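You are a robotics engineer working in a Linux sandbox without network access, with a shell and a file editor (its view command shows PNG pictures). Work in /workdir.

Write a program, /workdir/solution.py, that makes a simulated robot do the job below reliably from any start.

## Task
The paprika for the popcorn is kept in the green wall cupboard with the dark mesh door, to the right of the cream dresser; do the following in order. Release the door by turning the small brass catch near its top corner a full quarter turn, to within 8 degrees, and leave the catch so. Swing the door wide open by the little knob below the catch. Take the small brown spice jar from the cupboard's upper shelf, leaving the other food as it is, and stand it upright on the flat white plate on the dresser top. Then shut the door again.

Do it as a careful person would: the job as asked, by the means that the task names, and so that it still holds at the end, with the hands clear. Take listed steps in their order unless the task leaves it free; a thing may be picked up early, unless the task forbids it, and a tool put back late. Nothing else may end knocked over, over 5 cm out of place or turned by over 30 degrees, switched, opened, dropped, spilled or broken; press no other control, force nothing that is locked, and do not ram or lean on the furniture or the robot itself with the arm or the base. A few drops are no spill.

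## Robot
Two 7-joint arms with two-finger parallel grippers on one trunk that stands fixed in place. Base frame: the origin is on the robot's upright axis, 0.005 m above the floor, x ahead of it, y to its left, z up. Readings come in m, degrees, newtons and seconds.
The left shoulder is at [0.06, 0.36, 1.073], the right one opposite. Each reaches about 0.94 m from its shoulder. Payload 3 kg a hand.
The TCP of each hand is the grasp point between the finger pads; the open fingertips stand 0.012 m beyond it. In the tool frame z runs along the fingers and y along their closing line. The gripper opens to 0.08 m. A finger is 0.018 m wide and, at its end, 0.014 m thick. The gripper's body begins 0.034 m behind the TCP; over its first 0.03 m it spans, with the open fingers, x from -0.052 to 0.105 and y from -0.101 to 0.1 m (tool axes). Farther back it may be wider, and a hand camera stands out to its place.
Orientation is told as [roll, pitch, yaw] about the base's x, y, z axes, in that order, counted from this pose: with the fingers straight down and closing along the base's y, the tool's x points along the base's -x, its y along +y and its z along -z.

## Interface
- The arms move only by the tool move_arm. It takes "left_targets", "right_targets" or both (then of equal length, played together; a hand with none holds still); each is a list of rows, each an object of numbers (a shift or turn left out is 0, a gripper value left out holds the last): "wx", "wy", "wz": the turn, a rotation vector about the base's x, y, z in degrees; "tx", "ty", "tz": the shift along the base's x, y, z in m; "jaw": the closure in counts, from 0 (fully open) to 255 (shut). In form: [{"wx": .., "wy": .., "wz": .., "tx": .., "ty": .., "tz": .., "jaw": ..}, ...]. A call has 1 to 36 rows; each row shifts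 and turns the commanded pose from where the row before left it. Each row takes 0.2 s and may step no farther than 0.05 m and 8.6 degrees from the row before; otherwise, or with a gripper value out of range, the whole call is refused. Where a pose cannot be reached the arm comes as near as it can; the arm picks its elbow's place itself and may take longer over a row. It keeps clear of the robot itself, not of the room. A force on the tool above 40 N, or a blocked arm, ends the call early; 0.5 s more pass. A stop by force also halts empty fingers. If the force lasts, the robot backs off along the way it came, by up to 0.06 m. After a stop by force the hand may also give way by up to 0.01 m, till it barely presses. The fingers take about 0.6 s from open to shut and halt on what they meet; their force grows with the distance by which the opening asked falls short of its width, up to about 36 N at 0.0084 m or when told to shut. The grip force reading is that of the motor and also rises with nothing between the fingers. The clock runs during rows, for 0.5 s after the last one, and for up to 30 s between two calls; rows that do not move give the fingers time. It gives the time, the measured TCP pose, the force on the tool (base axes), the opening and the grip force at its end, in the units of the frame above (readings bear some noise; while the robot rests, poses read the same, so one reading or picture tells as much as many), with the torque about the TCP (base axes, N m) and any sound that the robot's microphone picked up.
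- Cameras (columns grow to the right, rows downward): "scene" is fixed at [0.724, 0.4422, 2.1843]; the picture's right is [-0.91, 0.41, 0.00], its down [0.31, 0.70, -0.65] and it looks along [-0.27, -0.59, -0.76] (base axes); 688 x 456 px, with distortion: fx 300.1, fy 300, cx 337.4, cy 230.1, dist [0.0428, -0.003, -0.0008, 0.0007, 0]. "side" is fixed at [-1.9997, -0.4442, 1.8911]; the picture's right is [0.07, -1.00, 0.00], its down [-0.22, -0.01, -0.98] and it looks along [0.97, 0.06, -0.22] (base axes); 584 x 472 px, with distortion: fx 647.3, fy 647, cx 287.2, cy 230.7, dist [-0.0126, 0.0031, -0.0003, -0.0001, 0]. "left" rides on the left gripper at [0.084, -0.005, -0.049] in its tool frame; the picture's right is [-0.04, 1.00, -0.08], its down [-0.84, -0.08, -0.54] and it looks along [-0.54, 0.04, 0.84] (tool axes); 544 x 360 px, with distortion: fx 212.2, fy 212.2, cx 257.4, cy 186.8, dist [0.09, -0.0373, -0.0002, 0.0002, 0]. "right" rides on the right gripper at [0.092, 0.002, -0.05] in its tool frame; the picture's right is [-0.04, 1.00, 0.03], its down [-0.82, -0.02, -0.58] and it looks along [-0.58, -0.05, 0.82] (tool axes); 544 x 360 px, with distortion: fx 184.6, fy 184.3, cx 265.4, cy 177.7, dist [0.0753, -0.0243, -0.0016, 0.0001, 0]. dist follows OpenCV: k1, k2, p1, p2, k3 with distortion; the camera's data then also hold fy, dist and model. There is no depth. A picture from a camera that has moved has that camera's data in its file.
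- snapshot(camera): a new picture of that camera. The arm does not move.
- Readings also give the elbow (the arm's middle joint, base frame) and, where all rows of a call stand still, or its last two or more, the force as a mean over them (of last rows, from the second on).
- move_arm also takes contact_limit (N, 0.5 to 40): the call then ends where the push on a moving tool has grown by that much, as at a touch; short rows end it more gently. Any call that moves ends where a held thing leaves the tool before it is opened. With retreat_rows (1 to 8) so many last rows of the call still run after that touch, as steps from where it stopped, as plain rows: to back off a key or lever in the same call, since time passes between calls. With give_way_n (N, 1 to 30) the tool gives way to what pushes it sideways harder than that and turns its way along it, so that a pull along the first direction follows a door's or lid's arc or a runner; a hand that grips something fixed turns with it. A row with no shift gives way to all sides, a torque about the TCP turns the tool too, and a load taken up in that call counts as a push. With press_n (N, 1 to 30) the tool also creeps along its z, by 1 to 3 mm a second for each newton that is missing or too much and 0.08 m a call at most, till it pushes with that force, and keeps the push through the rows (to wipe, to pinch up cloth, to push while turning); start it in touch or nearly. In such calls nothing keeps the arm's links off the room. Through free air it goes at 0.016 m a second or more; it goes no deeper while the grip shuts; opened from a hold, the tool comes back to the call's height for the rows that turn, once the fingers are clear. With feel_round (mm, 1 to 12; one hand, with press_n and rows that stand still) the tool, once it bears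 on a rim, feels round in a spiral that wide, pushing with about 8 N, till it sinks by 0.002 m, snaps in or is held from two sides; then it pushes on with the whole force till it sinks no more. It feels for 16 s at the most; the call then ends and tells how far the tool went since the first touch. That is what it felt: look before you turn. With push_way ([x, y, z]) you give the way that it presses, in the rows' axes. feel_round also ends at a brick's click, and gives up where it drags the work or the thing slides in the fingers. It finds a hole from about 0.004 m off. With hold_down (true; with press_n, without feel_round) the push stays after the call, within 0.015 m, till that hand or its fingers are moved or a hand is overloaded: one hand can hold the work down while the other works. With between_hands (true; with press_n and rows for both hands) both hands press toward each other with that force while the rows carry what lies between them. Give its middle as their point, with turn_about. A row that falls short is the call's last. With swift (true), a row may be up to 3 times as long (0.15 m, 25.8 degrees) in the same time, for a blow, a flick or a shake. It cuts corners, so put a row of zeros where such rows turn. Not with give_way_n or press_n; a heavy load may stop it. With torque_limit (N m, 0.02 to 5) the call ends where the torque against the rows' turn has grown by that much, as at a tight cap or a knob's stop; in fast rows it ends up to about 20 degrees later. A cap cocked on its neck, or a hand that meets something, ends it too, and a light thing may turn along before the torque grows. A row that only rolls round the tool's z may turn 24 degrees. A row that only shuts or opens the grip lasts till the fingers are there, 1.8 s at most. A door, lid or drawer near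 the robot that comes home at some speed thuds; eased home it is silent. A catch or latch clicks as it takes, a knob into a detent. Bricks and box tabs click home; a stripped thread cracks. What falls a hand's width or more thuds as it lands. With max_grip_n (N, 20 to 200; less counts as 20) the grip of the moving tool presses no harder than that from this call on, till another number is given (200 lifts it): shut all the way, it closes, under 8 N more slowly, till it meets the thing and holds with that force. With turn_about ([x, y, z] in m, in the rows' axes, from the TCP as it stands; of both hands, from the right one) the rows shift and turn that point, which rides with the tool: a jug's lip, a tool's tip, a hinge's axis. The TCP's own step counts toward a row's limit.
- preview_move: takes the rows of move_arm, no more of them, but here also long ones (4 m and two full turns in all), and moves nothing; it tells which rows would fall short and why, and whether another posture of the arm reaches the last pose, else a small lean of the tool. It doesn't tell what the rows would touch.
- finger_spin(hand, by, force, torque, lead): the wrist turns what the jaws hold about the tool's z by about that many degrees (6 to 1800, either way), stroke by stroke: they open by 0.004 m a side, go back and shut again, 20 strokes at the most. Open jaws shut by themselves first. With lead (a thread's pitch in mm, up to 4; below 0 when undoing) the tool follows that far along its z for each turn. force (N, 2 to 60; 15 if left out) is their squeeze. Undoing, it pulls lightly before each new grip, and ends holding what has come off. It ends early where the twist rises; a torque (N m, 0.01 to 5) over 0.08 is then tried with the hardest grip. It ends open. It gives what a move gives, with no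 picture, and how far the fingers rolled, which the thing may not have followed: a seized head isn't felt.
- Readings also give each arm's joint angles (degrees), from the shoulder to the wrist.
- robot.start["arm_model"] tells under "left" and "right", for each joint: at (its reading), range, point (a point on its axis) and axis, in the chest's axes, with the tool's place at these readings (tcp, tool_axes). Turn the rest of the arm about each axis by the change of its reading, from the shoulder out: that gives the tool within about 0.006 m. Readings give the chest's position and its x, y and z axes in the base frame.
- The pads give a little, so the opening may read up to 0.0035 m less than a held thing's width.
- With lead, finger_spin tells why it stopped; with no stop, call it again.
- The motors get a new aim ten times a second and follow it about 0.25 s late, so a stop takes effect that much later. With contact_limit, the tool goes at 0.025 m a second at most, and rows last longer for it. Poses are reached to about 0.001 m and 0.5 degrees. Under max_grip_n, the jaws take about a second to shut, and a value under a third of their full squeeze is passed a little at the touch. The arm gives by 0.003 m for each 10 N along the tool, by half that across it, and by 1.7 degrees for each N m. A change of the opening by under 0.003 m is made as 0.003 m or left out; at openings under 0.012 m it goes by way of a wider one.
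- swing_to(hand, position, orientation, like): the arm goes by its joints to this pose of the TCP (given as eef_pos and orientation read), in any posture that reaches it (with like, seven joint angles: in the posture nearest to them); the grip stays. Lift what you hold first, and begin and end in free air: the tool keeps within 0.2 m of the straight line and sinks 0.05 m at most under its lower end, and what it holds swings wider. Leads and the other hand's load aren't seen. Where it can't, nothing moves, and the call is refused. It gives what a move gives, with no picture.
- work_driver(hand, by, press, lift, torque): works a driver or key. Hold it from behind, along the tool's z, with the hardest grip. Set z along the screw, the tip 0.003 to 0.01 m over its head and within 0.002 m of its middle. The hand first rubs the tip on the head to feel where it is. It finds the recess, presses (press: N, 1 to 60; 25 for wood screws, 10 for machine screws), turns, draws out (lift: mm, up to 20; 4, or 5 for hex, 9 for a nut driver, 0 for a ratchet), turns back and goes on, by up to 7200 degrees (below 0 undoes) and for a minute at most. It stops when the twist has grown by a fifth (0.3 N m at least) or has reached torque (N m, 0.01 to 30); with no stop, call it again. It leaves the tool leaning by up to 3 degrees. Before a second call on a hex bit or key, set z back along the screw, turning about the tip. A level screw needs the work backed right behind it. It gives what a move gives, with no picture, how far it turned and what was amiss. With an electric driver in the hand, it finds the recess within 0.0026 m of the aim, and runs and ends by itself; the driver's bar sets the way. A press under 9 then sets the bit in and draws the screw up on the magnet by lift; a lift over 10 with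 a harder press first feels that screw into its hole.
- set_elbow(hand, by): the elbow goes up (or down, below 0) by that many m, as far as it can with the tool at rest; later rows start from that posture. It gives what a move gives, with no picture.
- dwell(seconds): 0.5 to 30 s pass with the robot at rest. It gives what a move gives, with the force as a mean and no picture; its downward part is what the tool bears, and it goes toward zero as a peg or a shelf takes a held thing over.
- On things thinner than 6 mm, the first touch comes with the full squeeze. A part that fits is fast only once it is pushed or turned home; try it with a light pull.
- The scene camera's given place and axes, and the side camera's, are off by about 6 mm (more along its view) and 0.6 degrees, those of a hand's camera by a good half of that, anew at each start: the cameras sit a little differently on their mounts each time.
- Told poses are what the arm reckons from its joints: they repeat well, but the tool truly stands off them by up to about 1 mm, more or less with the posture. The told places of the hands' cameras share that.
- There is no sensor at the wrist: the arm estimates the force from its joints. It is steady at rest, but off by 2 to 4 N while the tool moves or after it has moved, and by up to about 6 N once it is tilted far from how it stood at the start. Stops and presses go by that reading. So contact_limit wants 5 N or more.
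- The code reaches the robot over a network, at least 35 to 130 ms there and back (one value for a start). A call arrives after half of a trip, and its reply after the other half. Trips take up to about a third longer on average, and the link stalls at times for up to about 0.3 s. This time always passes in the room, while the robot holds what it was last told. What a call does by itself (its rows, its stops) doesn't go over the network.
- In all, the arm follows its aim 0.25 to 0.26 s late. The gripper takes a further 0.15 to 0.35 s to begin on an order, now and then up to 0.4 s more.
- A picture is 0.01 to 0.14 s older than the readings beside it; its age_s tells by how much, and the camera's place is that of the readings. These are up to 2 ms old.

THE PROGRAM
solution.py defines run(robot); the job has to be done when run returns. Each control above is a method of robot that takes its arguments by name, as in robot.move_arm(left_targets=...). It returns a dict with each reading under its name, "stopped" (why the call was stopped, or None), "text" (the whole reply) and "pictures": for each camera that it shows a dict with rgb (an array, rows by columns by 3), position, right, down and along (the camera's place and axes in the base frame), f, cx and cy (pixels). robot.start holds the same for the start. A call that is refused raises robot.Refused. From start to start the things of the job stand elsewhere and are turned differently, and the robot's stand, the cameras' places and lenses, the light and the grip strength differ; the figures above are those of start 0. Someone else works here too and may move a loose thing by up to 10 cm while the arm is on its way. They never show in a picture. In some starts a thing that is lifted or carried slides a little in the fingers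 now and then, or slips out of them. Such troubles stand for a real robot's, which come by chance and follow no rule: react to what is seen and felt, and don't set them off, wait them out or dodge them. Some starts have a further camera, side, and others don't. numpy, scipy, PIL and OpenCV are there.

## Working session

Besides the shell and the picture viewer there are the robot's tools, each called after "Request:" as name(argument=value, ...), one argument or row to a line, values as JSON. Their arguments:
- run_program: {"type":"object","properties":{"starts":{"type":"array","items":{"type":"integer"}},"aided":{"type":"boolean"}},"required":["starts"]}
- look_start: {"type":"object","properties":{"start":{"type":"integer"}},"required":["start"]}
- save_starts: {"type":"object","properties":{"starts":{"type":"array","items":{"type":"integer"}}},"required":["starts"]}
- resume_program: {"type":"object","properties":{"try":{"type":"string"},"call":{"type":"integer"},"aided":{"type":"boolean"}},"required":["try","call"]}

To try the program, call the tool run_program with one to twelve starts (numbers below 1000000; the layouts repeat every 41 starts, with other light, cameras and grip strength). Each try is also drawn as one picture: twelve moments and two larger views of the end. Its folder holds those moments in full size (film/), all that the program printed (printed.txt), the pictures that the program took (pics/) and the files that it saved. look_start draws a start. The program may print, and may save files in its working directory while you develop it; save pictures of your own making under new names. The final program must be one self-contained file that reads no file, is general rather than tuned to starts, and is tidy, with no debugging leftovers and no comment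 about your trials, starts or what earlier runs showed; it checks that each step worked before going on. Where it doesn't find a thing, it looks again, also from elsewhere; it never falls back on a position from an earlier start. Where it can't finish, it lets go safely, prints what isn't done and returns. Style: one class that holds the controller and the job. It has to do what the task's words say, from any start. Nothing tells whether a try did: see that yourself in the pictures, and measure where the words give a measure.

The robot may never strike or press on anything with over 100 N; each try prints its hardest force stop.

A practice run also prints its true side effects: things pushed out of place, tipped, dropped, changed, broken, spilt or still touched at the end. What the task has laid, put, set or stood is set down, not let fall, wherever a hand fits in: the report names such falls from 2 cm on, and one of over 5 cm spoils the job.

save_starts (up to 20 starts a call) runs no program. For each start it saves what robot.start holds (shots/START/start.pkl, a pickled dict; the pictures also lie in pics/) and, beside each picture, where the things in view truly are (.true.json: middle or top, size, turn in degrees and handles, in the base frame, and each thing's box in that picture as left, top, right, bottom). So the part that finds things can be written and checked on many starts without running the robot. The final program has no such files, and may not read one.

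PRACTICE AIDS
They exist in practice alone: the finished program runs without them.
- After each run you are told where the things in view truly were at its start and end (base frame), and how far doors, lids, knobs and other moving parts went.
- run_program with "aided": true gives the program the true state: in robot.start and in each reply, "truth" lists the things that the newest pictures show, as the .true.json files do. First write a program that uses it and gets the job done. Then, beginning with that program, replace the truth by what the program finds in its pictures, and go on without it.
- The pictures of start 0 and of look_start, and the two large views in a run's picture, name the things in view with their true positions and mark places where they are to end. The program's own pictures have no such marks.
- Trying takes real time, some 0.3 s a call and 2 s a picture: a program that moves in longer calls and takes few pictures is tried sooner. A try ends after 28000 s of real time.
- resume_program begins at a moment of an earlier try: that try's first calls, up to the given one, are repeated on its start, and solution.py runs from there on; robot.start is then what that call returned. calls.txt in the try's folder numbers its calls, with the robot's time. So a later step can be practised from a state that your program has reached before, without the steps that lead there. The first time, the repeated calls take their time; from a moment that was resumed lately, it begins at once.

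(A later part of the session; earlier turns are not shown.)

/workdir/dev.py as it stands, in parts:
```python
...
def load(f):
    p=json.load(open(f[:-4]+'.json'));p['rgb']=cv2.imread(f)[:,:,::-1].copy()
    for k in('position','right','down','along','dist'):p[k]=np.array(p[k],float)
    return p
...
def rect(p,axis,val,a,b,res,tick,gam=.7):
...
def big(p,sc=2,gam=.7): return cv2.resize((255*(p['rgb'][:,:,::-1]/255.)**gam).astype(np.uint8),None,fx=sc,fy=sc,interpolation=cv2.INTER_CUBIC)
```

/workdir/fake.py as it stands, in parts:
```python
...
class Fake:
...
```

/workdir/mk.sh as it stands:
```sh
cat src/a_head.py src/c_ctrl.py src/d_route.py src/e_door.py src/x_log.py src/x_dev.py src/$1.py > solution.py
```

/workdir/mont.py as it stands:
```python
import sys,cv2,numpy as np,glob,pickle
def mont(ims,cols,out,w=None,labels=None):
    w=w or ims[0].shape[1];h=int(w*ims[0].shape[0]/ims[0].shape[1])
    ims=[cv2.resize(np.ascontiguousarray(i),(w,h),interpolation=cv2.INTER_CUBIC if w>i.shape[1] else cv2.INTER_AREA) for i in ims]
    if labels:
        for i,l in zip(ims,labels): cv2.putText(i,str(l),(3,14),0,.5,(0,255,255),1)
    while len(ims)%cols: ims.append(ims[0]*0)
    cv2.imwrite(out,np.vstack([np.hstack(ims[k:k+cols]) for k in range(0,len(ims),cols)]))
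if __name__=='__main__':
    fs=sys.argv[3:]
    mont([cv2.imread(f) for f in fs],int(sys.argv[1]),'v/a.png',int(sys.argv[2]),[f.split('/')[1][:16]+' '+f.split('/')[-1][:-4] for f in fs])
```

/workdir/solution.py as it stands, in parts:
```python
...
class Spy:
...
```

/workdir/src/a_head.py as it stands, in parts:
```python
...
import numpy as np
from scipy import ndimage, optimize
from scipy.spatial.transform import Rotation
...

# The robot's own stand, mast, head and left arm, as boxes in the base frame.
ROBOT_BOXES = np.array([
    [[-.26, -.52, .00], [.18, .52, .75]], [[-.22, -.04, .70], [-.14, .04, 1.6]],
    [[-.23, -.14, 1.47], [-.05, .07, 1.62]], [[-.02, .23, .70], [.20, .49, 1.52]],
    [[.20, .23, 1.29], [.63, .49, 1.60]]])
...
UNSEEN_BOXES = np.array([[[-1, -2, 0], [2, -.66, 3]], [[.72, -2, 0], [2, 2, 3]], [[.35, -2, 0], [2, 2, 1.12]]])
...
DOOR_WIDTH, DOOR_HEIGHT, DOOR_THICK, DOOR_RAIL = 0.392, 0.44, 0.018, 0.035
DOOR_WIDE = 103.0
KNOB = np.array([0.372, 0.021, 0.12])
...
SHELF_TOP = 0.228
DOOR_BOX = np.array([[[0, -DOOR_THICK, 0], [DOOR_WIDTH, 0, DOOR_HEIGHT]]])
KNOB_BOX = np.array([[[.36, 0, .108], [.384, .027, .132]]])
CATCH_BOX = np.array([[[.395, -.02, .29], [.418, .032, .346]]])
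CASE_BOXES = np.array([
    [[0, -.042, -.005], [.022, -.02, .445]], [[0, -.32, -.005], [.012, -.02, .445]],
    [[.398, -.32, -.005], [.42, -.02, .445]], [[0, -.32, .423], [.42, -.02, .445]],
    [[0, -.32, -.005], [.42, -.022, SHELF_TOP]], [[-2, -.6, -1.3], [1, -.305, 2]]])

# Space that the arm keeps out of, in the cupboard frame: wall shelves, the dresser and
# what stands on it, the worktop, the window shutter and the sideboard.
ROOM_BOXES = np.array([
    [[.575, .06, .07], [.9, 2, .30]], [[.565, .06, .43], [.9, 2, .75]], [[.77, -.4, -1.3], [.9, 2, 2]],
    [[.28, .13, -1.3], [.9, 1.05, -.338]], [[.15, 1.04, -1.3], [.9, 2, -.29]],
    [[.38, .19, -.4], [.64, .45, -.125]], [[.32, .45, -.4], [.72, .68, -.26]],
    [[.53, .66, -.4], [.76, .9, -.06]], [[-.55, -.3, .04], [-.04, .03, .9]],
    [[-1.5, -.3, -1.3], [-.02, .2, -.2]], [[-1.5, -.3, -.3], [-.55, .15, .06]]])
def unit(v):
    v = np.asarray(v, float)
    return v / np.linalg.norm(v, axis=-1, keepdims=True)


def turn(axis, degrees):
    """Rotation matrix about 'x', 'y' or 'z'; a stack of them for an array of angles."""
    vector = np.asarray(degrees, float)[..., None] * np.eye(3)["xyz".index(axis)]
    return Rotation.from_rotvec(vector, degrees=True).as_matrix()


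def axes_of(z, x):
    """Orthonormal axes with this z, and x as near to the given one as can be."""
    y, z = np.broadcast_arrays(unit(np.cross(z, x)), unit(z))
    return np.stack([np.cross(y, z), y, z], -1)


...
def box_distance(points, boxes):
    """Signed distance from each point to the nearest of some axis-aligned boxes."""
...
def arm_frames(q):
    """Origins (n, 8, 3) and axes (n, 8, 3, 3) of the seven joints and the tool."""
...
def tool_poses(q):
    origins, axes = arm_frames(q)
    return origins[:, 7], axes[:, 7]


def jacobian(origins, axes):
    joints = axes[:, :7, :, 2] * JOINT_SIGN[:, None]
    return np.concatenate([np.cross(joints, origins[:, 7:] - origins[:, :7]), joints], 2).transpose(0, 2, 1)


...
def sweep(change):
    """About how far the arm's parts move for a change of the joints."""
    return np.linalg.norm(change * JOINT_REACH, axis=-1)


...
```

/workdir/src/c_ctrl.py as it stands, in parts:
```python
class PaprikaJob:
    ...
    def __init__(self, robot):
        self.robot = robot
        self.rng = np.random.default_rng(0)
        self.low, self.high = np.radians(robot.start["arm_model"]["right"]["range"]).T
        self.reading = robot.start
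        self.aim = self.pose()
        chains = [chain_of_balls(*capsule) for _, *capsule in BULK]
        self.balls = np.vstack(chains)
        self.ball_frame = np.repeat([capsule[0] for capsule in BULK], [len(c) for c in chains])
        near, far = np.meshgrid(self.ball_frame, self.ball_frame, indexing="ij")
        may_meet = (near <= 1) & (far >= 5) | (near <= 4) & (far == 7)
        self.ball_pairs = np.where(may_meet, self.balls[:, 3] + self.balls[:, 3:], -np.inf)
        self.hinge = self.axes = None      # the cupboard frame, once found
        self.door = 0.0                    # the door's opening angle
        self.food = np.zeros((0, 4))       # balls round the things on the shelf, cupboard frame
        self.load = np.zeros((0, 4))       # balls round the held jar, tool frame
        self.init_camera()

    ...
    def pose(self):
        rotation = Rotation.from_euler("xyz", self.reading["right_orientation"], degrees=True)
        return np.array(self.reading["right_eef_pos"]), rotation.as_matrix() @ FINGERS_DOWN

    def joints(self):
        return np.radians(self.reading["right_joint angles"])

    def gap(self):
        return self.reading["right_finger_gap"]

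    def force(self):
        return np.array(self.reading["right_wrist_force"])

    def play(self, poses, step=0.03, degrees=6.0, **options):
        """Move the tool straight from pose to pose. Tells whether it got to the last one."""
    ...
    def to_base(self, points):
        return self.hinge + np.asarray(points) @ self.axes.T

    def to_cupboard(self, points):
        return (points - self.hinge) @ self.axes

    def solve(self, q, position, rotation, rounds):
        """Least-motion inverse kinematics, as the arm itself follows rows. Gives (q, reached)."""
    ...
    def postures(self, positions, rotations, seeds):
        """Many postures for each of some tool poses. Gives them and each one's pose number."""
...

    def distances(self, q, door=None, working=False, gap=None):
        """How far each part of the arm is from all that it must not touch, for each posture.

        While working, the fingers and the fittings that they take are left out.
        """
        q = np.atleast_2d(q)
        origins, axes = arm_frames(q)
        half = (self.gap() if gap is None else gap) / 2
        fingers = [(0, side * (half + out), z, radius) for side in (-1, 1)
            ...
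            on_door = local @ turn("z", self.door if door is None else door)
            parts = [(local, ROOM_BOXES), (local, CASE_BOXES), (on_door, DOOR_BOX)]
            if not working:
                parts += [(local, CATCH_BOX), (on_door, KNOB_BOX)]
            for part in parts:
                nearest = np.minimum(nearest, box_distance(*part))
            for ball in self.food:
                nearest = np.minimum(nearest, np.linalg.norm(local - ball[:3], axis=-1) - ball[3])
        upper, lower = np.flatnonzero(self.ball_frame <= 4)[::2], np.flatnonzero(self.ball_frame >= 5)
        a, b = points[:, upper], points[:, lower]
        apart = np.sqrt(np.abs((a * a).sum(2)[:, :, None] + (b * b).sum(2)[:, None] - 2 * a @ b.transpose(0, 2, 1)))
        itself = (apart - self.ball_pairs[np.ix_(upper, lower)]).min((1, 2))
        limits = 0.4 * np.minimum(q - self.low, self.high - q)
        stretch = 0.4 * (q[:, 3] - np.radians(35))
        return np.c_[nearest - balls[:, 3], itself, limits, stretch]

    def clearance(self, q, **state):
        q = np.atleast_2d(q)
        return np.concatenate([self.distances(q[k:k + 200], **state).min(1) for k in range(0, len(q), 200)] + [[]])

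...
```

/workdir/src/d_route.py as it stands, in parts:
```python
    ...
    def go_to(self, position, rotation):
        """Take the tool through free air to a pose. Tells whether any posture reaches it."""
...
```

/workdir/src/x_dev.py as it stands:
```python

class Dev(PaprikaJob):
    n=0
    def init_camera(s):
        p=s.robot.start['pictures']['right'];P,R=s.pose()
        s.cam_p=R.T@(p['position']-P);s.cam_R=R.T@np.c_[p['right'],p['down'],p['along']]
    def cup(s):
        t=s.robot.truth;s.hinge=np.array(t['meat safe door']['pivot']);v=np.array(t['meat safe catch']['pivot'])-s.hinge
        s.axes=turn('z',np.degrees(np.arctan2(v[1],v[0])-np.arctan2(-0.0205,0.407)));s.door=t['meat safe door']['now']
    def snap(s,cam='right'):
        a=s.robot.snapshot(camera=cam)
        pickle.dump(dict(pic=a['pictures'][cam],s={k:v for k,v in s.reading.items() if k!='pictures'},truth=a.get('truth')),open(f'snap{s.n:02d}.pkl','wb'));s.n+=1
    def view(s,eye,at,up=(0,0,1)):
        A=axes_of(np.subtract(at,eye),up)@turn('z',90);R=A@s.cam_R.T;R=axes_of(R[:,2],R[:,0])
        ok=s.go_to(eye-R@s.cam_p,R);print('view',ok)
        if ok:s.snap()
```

View /workdir/v/a.png

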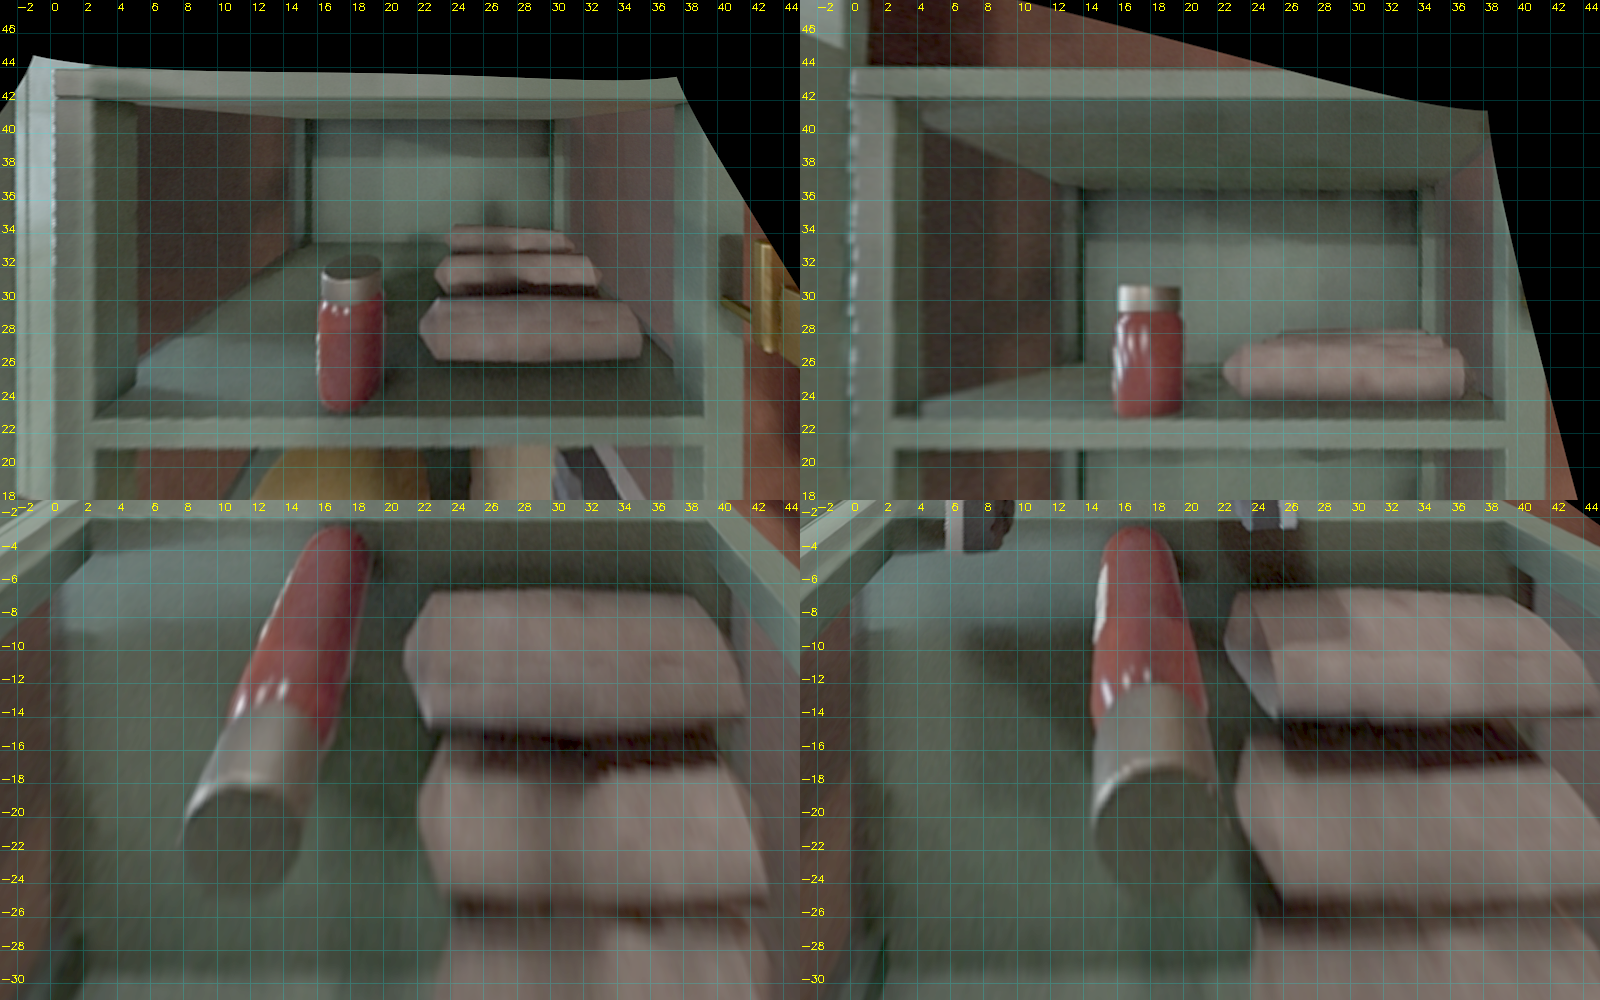

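```bash
cd /workdir && python3 - <<'E'
s=open('/workdir/src/a_head.py').read()
a=s.index("CASE_BOXES =");b=s.index("# Space that the arm keeps")
s=s[:a]+'''CASE_BOXES = np.array([
    [[-.002, -.045, 0], [.024, -.02, .44]], [[-.002, -.32, 0], [.006, -.02, .44]],
    [[.39, -.045, 0], [.418, -.02, .44]], [[.408, -.32, 0], [.418, -.02, .44]],
    [[0, -.32, .423], [.418, -.02, .442]], [[0, -.32, -.002], [.418, -.02, SHELF_TOP]],
    [[-2, -.6, -1.3], [1, -.29, 2]]])
SHELF_CELL = 0.005
SHELF_GRID = np.mgrid[0:83, 0:59].transpose(1, 2, 0) * [SHELF_CELL, -SHELF_CELL]
FOOD_RADIUS = 0.025

'''+s[b:]
s=s.replace("DOOR_WIDE = 103.0","DOOR_WIDE = 104.5")
s+='''

def cylinder_distance(points, jar):
    """Signed distance from points to a jar (x, y, radius, height) that stands on the shelf."""
    aside = np.linalg.norm(points[..., :2] - jar[:2], axis=-1) - jar[2]
    above = points[..., 2] - SHELF_TOP - jar[3]
    return np.hypot(np.maximum(aside, 0), np.maximum(above, 0)) + np.minimum(np.maximum(aside, above), 0)


def least(terms, count, bound):
    """Minimise the first column of terms(rows of unknowns) from zero on, keeping the others positive."""
    def slopes(x):
        key = x.tobytes()
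        if key not in known:
            values = terms(np.vstack([x, x + 1e-5 * np.eye(count)]))
            known[key] = values[0], (values[1:] - values[0]).T / 1e-5
        return known[key]

    known = {}
    rule = {"type": "ineq", "fun": lambda x: slopes(x)[0][1:], "jac": lambda x: slopes(x)[1][1:]}
    optimize.minimize(lambda x: 10 * slopes(x)[0][0], np.zeros(count), jac=lambda x: 10 * slopes(x)[1][0],
                      method="SLSQP", bounds=[(-bound, bound)] * count, constraints=rule,
                      options={"maxiter": 60, "ftol": 2e-5})
    best = min(known, key=lambda key: known[key][0][0] - 5 * min(0, known[key][0][1:].min()))
    return np.frombuffer(best), known[best][0][0] if known[best][0][1:].min() > -1e-3 else np.inf


def crowding(distances):
    """A smooth stand-in for minus the least of each row of distances."""
    return 0.003 * special.logsumexp(-distances / 0.003, axis=1)
'''
s=s.replace("ndimage, optimize","ndimage, optimize, special")
open('/workdir/src/a_head.py','w').write(s)
s=open('/workdir/src/c_ctrl.py').read()
a=s.index("    def distances");b=s.index("        upper, lower = ")
s=s[:a]+'''    def bulk(self, q, working=False):
        """Centres (postures, balls, 3) and radii of the balls that fill the arm, its fingers and their load."""
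        origins, axes = arm_frames(q)
        finger = FINGER + [0, self.gap() / 2, 0, 0]
        carried = np.zeros((0, 4)) if working else np.vstack([finger, finger * [1, -1, 1, 1], self.load])
        balls = np.vstack([self.balls, carried])
        frame = np.r_[self.ball_frame, np.full(len(carried), 7)]
        return origins[:, frame] + np.einsum("nsij,sj->nsi", axes[:, frame], balls[:, :3]), balls[:, 3]

    def distances(self, q, door=None, working=False):
        """How far each part of the arm is from all that it must not touch, for each posture.

        While working, the fingers and the fittings that they take are left out. Fingers and
        jar are placed more exactly than the links, so their distances count for more.
        """
        q = np.atleast_2d(q)
        points, radii = self.bulk(q, working)
        nearest = box_distance(points, ROBOT_BOXES)
        if self.hinge is None:
            nearest = np.minimum(nearest, box_distance(points, UNSEEN_BOXES))
        else:
            local = self.to_cupboard(points)
            on_door = local @ turn("z", self.door if door is None else door)
            parts = [(local, ROOM_BOXES), (local, CASE_BOXES), (on_door, DOOR_BOX)]
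            if not working:
                parts += [(local, CATCH_BOX), (on_door, KNOB_BOX)]
            for part in parts:
                nearest = np.minimum(nearest, box_distance(*part))
            if self.food is not None:
                inside = np.clip(local[..., :2], SHELF_GRID[0, -1], SHELF_GRID[-1, 0])
                aside = ndimage.map_coordinates(self.food, np.abs(inside).transpose(2, 0, 1) / SHELF_CELL, order=1)
                aside += np.linalg.norm(local[..., :2] - inside, axis=-1)
                nearest = np.minimum(nearest, np.hypot(aside, local[..., 2] - SHELF_TOP - FOOD_RADIUS) - FOOD_RADIUS)
        nearest -= radii
        nearest[:, len(self.balls):] *= 2
        if self.jar is not None:
            nearest = np.minimum(nearest, 3 * (cylinder_distance(local, self.jar) - radii))
'''+s[b:]
s=s.replace("np.c_[nearest - balls[:, 3], itself","np.c_[nearest, itself")
s=s.replace("""        self.food = np.zeros((0, 4))       # balls round the things on the shelf, cupboard frame
""","""        self.food = None                   # for each cell of the shelf, how far the other food is
        self.jar = None                    # (x, y, radius, height) while the jar stands on the shelf
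""")
open('/workdir/src/c_ctrl.py','w').write(s)
s=open('/workdir/src/a_head.py').read()
s=s.replace("""]

# The robot's own""","""]
# One shut finger as balls (x, y, z, radius) in the tool frame.
FINGER = np.array([[-.003, .007, .005, .008], [.003, .007, .005, .008], [0, .009, -.006, .01],
                   [0, .012, -.018, .012], [0, .015, -.03, .014]])

# The robot's own""")
open('/workdir/src/a_head.py','w').write(s)
E
cat > src/f_jar.py <<'E'

    # ---------------------------------------------------------------- taking the jar

    def plan_grasp(self, highest):
        """Postures that hold the jar up to this share of its height, the best first, with their costs."""
        radius, height = self.jar[2:]

        def terms(q):
            position, rotation = tool_poses(q)
            position, rotation = self.to_cupboard(position), self.axes.T @ rotation
            ahead = unit(rotation[:, :2, 2])
            to_jar = self.jar[:2] - position[:, :2]
            short, aside = (to_jar * ahead).sum(1), (to_jar * rotation[:, :2, 1]).sum(1)
            steep, roll = -rotation[:, 2, 2], rotation[:, 2, 1]
            level = position[:, 2] - 0.003 * steep - SHELF_TOP
            distances = np.c_[self.distances(q), np.full(len(q), 0.024)]
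            cost = crowding(distances) + 0.02 * (steep - 0.35) ** 2 + 0.3 * short + 4 * (level - 0.55 * height) ** 2
            return np.c_[cost, short, 0.005 - short, 2e-4 - aside, 2e-4 + aside, 0.001 - 0.05 * roll,
                         0.001 + 0.05 * roll, level - 0.4 * height, highest * height - level]

        yaw, pitch = self.rng.uniform([-70, -10], [50, 45], (600, 2)).T
        rotations = self.axes @ turn("z", yaw) @ turn("x", pitch) @ axes_of([0, -1, 0], [0, 0, 1])
        middle = self.to_base(np.r_[self.jar[:2], SHELF_TOP + 0.7 * height])
        q, _ = self.postures(middle - 0.01 * rotations[:, :, 2], rotations, 4)
        q = q[np.argsort(-self.clearance(q))]
        grasps = []
        while len(q) and len(grasps) < 6:
            change, cost = least(lambda changes: terms(q[0] + changes), 7, 1.0)
            grasps.append((cost, q[0] + change))
            q = q[np.abs(q - q[0]).max(1) > 0.6]
        return sorted(grasps, key=lambda grasp: grasp[0] + 0.001 * sweep(grasp[1] - self.joints()))

    def way_out(self, q):
        """Postures that draw the hand out of the cupboard, each step into the most room, by rows alone."""
        def from_jar(q):
            points, radii = self.bulk(q)
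            return cylinder_distance(self.to_cupboard(points), self.jar) - radii

        def terms(changes):
            q = way[-1] + changes @ free
            position, rotation = tool_poses(q)
            step = (position - before[0]) @ self.axes
            tilt = ((rotation[:, 2] - upright) ** 2).sum(1)
            distances = np.c_[self.distances(q), np.full(len(q), 0.05)]
            cost = crowding(distances) + 0.25 * (changes ** 2).sum(1) + 4 * (step ** 2).sum(1) + 0.03 * tilt
            rules = [] if self.jar is None else [from_jar(q) - beside]
            return np.column_stack([cost - 0.15 * step[:, 1], step[:, 1] - 0.006, *rules])

        way, upright = [q], tool_poses(q)[1][0, 2]
        beside = None if self.jar is None else np.minimum(from_jar(q), 0.015) - 0.001
        while len(way) < 60:
            before = tool_poses(way[-1])
            if self.to_cupboard(before[0])[0, 1] > 0.05:
                break
            free = np.linalg.svd(jacobian(*arm_frames(way[-1]))[0])[2][:6]
            change, _ = least(terms, 6, 0.08)
            way.append(self.solve(way[-1], *tool_poses(way[-1] + change @ free), 5)[0][0])
        return np.array(way)
E
cat >> src/x_dev.py <<'E'
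    def shelf_truth(s,things):
        cells=np.zeros(SHELF_GRID.shape[:2],bool)
        for t in things:
            c=s.to_cupboard(np.array(t['centre']))
            if t['name']=='spice jar': s.jar=np.r_[c[:2],t['size'][0]/2,t['size'][2]]
            if t['name']=='dry salami':
                d=(s.axes.T@turn('z',t['yaw'])[:,0])[:2];v=SHELF_GRID-c[:2];L=t['size'][0]/2-.02
                cells|=np.linalg.norm(v-np.clip(v@d,-L,L)[...,None]*d,axis=-1)<.003
        s.food=ndimage.distance_transform_edt(~cells)*SHELF_CELL if cells.any() else None
E
sed -i 's#src/e_door.py#src/e_door.py src/f_jar.py#' mk.sh; sh mk.sh x_t1
cat > t2.py <<'E'
import solution as M, fake, numpy as np, time, sys, json, glob
from solution import *
for i in map(int,sys.argv[1:]):
    j=M.Dev(M.Spy(fake.Fake(M,i)));j.cup();j.door=104.5;t=time.time()
    th=sum([json.load(open(f))['things'] for f in glob.glob(f'shots/{i}/pics/*.true.json')],[]);j.shelf_truth(th)
    if j.jar is None: continue
    for hi in(.66,.88):
        g=j.plan_grasp(hi);q=g[0][1];p,R=tool_poses(q);T=j.axes.T@R[0];t1=time.time();w=j.way_out(q);c=j.clearance(w)
        d=j.distances(q)[0];fr=np.r_[j.ball_frame,[8]*10,9,[10]*7,11]
        print(i,j.jar[:2],j.food is not None,hi,'cl',c[0].round(3),c.min().round(3),c[-1].round(3),len(w),np.degrees(q).round(),'yaw',np.degrees(np.arctan2(T[0,2],-T[1,2])).round(),'pit',np.degrees(-np.arcsin(T[2,2])).round(),'z',((j.to_cupboard(p)[0,2]-.228)/j.jar[3]).round(2),fr[d<d.min()+.003],round(t1-t,1),round(time.time()-t1,1));t=time.time()
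        if c[0]>.02:break
E
export OMP_NUM_THREADS=1 OPENBLAS_NUM_THREADS=1; (python3 t2.py 0 1 2 3 4 5 6 7 8 9 > /tmp/a.txt 2>&1 &  python3 t2.py 10 11 12 13 14 15 16 17 18 19 > /tmp/b.txt 2>&1; wait); cat /tmp/a.txt /tmp/b.txt | tr -s ' '
```

```text
0 [ 0.1719 -0.0451] True 0.66 cl 0.027 0.027 0.053 7 [-115. -30. 46. 119. 19. -1. -177.] yaw 17.0 pit 5.0 z 0.66 [7 7 7 8] 0.5 0.1
1 [ 0.0814 -0.0453] False 0.66 cl 0.029 0.029 0.068 6 [ -5. 79. -140. 60. 42. 89. -140.] yaw -47.0 pit 15.0 z 0.51 [7] 0.4 0.1
2 [ 0.0564 -0.0709] False 0.66 cl 0.014 0.014 0.055 6 [ 15. 60. -113. 74. -12. 88. -117.] yaw -69.0 pit 11.0 z 0.52 [4 8 8] 0.4 0.1
2 [ 0.0564 -0.0709] False 0.88 cl 0.014 0.014 0.055 6 [ 15. 61. -113. 74. -12. 88. -117.] yaw -69.0 pit 11.0 z 0.51 [4 8 8] 0.3 0.1
3 [ 0.1534 -0.2499] True 0.66 cl -0.032 -0.056 -0.033 44 [ -82. 60. 108. 32. -109. 60. -160.] yaw 25.0 pit 23.0 z 0.53 [4 4 5 5] 0.4 1.1
3 [ 0.1534 -0.2499] True 0.88 cl -0.032 -0.055 -0.041 50 [ -82. 53. 83. 31. -84. 54. -160.] yaw 25.0 pit 23.0 z 0.51 [4 4 4 5 5] 0.4 1.3
4 [ 0.1434 -0.0895] True 0.66 cl 0.015 0.015 0.063 9 [ 10. 40. -104. 76. 25. 55. -160.] yaw -4.0 pit 33.0 z 0.66 [7 7 7] 0.6 0.2
4 [ 0.1434 -0.0895] True 0.88 cl 0.016 0.016 0.062 9 [ 7. 44. -107. 74. 31. 59. -162.] yaw -5.0 pit 34.0 z 0.66 [7 7 7] 0.4 0.2
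5 [ 0.1617 -0.1328] False 0.66 cl 0.028 0.028 0.064 14 [ 10. 56. -107. 73. 21. 51. -143.] yaw -18.0 pit 18.0 z 0.5 [7] 0.3 0.3
6 [ 0.0456 -0.1217] True 0.66 cl 0.003 0.003 0.056 10 [ 4. 48. -105. 75. -17. 78. -116.] yaw -58.0 pit 16.0 z 0.67 [1 4 7] 0.4 0.3
6 [ 0.0456 -0.1217] True 0.88 cl 0.003 0.003 0.058 11 [ 4. 48. -105. 75. -17. 78. -115.] yaw -58.0 pit 16.0 z 0.67 [1 4 7] 0.4 0.3
7 [ 0.1056 -0.2058] False 0.66 cl 0.005 0.005 0.058 16 [ -8. 74. -134. 65. 77. 74. -168.] yaw -10.0 pit 26.0 z 0.62 [4 7] 0.3 0.4
7 [ 0.1056 -0.2058] False 0.88 cl 0.005 0.005 0.058 16 [ -8. 74. -134. 65. 77. 74. -168.] yaw -10.0 pit 26.0 z 0.62 [4 7] 0.3 0.4
8 [ 0.0821 -0.1087] False 0.66 cl 0.021 0.021 0.069 9 [ 5. 73. -128. 68. 25. 80. -135.] yaw -47.0 pit 14.0 z 0.53 [4 7] 0.6 0.2
10 [ 0.1149 -0.1882] True 0.66 cl 0.012 0.011 0.058 19 [ -14. 75. -132. 75. 75. 68. -173.] yaw -11.0 pit 24.0 z 0.67 [5 7 7 7 7] 0.5 0.5
10 [ 0.1149 -0.1882] True 0.88 cl 0.011 0.011 0.059 19 [ -12. 73. -130. 76. 72. 66. -173.] yaw -11.0 pit 24.0 z 0.68 [5 7 7 7] 0.4 0.5
11 [ 0.1467 -0.0576] False 0.66 cl 0.029 0.029 0.068 7 [-149. -61. 61. 93. 27. 45. -151.] yaw -12.0 pit 16.0 z 0.5 [7 7 7] 0.3 0.1
12 [ 0.0981 -0.0843] False 0.66 cl 0.029 0.029 0.065 10 [ 19. 41. -104. 81. -20. 68. -116.] yaw -46.0 pit 19.0 z 0.55 [7 7] 0.9 0.2
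13 [ 0.0549 -0.1742] False 0.66 cl -0.011 -0.011 0.078 12 [ -1. 64. -111. 64. 20. 56. -133.] yaw -33.0 pit 10.0 z 0.41 [4 7] 0.3 0.2
13 [ 0.0549 -0.1742] False 0.88 cl -0.011 -0.011 0.079 12 [ -1. 64. -111. 64. 20. 56. -133.] yaw -33.0 pit 9.0 z 0.41 [4 7] 0.3 0.2
14 [ 0.1131 -0.0643] True 0.66 cl 0.019 0.019 0.055 9 [ -9. 60. -122. 52. 22. 102. -131.] yaw -57.0 pit 31.0 z 0.59 [7 7 7] 1.0 0.2
14 [ 0.1131 -0.0643] True 0.88 cl 0.019 0.019 0.055 9 [ -9. 60. -122. 52. 22. 102. -131.] yaw -57.0 pit 31.0 z 0.59 [7 7 7] 0.4 0.2
15 [ 0.0549 -0.0699] False 0.66 cl 0.018 0.018 0.054 8 [ -1. 41. -86. 60. -34. 99. -107.] yaw -73.0 pit 14.0 z 0.54 [4 8 8] 0.4 0.2
15 [ 0.0549 -0.0699] False 0.88 cl 0.018 0.018 0.054 8 [ -1. 41. -86. 60. -34. 99. -107.] yaw -73.0 pit 14.0 z 0.54 [4 8 8] 0.4 0.2
16 [ 0.1101 -0.0852] True 0.66 cl 0.021 0.021 0.074 9 [ 12. 49. -109. 71. 11. 71. -136.] yaw -32.0 pit 29.0 z 0.57 [7 7] 0.4 0.2
17 [ 0.313 -0.0536] False 0.66 cl 0.026 0.026 0.047 15 [-159. -30. 78. 86. 96. 51. 112.] yaw 61.0 pit 12.0 z 0.56 [7 9] 0.4 0.3
18 [ 0.1169 -0.2063] False 0.66 cl 0.011 0.011 0.053 19 [ -26. 71. -128. 64. 85. 66. -177.] yaw -6.0 pit 25.0 z 0.59 [4 5 7 7] 0.9 0.4
18 [ 0.1169 -0.2063] False 0.88 cl 0.011 0.011 0.053 19 [ -27. 72. -129. 64. 86. 67. -177.] yaw -6.0 pit 25.0 z 0.59 [4 5 7 7] 0.4 0.4
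19 [ 0.0409 -0.1174] True 0.66 cl -0.002 -0.002 0.061 11 [ -11. 53. -103. 52. -2. 86. -122.] yaw -58.0 pit 17.0 z 0.65 [7] 0.4 0.9
19 [ 0.0409 -0.1174] True 0.88 cl -0.002 -0.002 0.06 10 [ -11. 53. -103. 52. -2. 86. -122.] yaw -58.0 pit 17.0 z 0.65 [7] 0.4 0.7
```

```bash
cd /workdir && cat > src/x_t4.py <<'E'
def run(robot):
    j=Dev(Spy(robot));j.cup();W=j.to_base
    j.play([(np.array([.25,-.53,1.31]),j.pose()[1])])
    j.view(np.array([.56,.10,1.37]),[.56,.36,1.37])
    j.view(np.array([.56,.17,1.2]),[.56,.36,1.36])
    j.view(np.array([.36,.12,1.27]),[.55,.36,1.36])
    def touch(name,p,R,d):
        R=j.axes@R
        if not j.go_to(W(p),R): print('RES',name,'unreachable');return
        j.play([(W(np.add(p,d)),R)],.002,contact_limit=7);P,R2=j.pose()
        pts,r=j.bulk(j.joints());L=j.to_cupboard(pts[0]);dd=np.minimum(box_distance(L,np.array([[[0,-.32,0],[.416,-.02,.44]]])),box_distance(L,DOOR_BOX))-r
        print('RES',name,j.to_cupboard(P),'model',dd.min().round(4),dd.argmin()-len(j.balls),j.reading['stopped'] is not None,j.force(),j.reading['right_wrist_torque']);j.snap('side');j.play([(W(p),R)])
    A=axes_of([0,-1,0],[0,0,1])
    touch('minus x',[.22,-.066,.51],A,[0,0,-.06])
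    touch('minus x p25',[.22,-.066,.50],turn('x',15)@A,[0,0,-.06])
    touch('roll+30',[.22,-.066,.55],turn('y',30)@A,[0,0,-.07])
    touch('roll-30',[.22,-.066,.55],turn('y',-30)@A,[0,0,-.07])
    touch('cam',[.22,.08,.28],turn('x',45)@A,[0,-.07,0])
    touch('yaw-40',[.22,.09,.28],turn('z',-40)@A,[0,-.07,0])
    touch('yaw+40',[.28,.09,.28],turn('z',40)@A,[0,-.07,0])
    touch('yaw+40p30',[.28,.10,.28],turn('z',40)@turn('x',30)@A,[0,-.08,0])
    print(' '*2500)
E
sh mk.sh x_t4
```

```text
(no output)
```

Request:
run_program(
  starts=[0],
  aided=true,
)

```text
start 0: the program ran to its end; ended at 95 s after 37 calls; force stops 0; side effects: none; picture: runs/013_start0/film.png
truly, at the start (base frame, m): meat safe catch middle [0.557, -0.83, 1.495], turned to -0.0 degrees (shut 0.0, open 90.0); meat safe door middle [0.36, -0.838, 1.415], turned to 0.0 degrees (shut 0.0, open 105.0); spice jar middle [0.334, -0.873, 1.464], turned -70.0 degrees; enamel plate middle [0.633, 0.046, 0.865], turned -3.0 degrees; cheese wheel middle [0.301, -0.924, 1.249], turned -172.0 degrees; grater crank middle [0.677, 0.424, 0.943], turned to 0.0 degrees (shut 0.0, open 360.0); dry salami middle [0.464, -0.905, 1.445], turned 174.0 degrees; sunflower oil bottle middle [0.945, 0.327, 1.552], turned -93.0 degrees; ham sandwich middle [0.467, -0.961, 1.228]
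truly, at the end (base frame, m): meat safe catch middle [0.557, -0.83, 1.495], turned to -0.0 degrees (shut 0.0, open 90.0); meat safe door middle [0.36, -0.838, 1.415], turned to -0.0 degrees (shut 0.0, open 105.0); spice jar middle [0.334, -0.873, 1.464], turned -70.0 degrees; enamel plate middle [0.633, 0.046, 0.865], turned -3.0 degrees; dry salami middle [0.464, -0.905, 1.445], turned 174.0 degrees; dry salami middle [0.467, -0.988, 1.445], turned 179.0 degrees; cheese wheel middle [0.301, -0.924, 1.249], turned -172.0 degrees; ham sandwich middle [0.467, -0.961, 1.228]; dry salami middle [0.468, -1.076, 1.445], turned -169.0 degrees; grater crank middle [0.677, 0.424, 0.943], turned to 0.0 degrees (shut 0.0, open 360.0); sunflower oil bottle middle [0.945, 0.327, 1.552], turned -93.0 degrees; tea ball drawer middle [0.863, -0.698, 1.311], slid to 0.0 (shut 0.0, open 0.122)
truly, parts that move: meat safe catch turns from 0 (shut) to 90 (open) degrees: -0 at the start, -0 to -0 on the way, -0 at the end; meat safe door turns from 0 (shut) to 105 (open) degrees: 0 at the start, 0 to 0 on the way, -0 at the end; grater crank turns from 0 (shut) to 360 (open) degrees: 0 at the start, 0 to 0 on the way, 0 at the end; piping drawer slides from 0 (shut) to 122 (open) mm: 0 at the start, 0 to 0 on the way, 0 at the end; mould drawer slides from 0 (shut) to 122 (open) mm: 0 at the start, 0 to 0 on the way, 0 at the end; popcorn maker switch turns from -30 (shut) to 30 (open) degrees: -30 at the start, -30 to -30 on the way, -30 at the end; egg cup drawer slides from 0 (shut) to 122 (open) mm: 0 at the start, 0 to 0 on the way, 0 at the end; napkin ring drawer slides from 0 (shut) to 122 (open) mm: 0 at the start, 0 to 0 on the way, 0 at the end
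```

```bash
cd /workdir && grep -E "^(RES|view)" runs/013_start0/printed.txt; python3 - <<'E'
from dev import *
import solution as M
ims=[]
for k in (0,1,2):
    d=pickle.load(open(f'runs/013_start0/snap{k:02d}.pkl','rb'));p=local(d['pic'],np.array(d['s']['left_eef_pos']),M.FINGERS_DOWN)
    if k==0: ims.append(rect(p,1,0,(-.17,.22),(-.24,.02),.0005,.02))
    ims.append(big(p))
mont(ims,2,'v/a.png')
E
```

```text
view True
view True
view True
RES minus x [ 0.218  -0.0658  0.4922] model 0.0264 -12 True [1.7 1.5 2.5] [0.45, 0.07, -0.24]
RES minus x p25 unreachable
RES roll+30 unreachable
RES roll-30 unreachable
RES cam [0.221  0.0255 0.2807] model -0.0226 -1 True [ 0.2  3.2 -1.1] [-0.1, -0.02, -0.05]
RES yaw-40 [0.2211 0.0356 0.2801] model -0.0069 6 True [0.3 3.5 2.4] [0.59, -0.15, -0.08]
RES yaw+40 [0.2795 0.0357 0.28  ] model -0.0059 1 True [ 0.2  3.3 -0.8] [0.28, 0.14, -0.25]
RES yaw+40p30 [0.2809 0.0376 0.2809] model -0.0049 1 True [-1.5  3.2 -1.8] [0.11, -0.14, -0.02]
```

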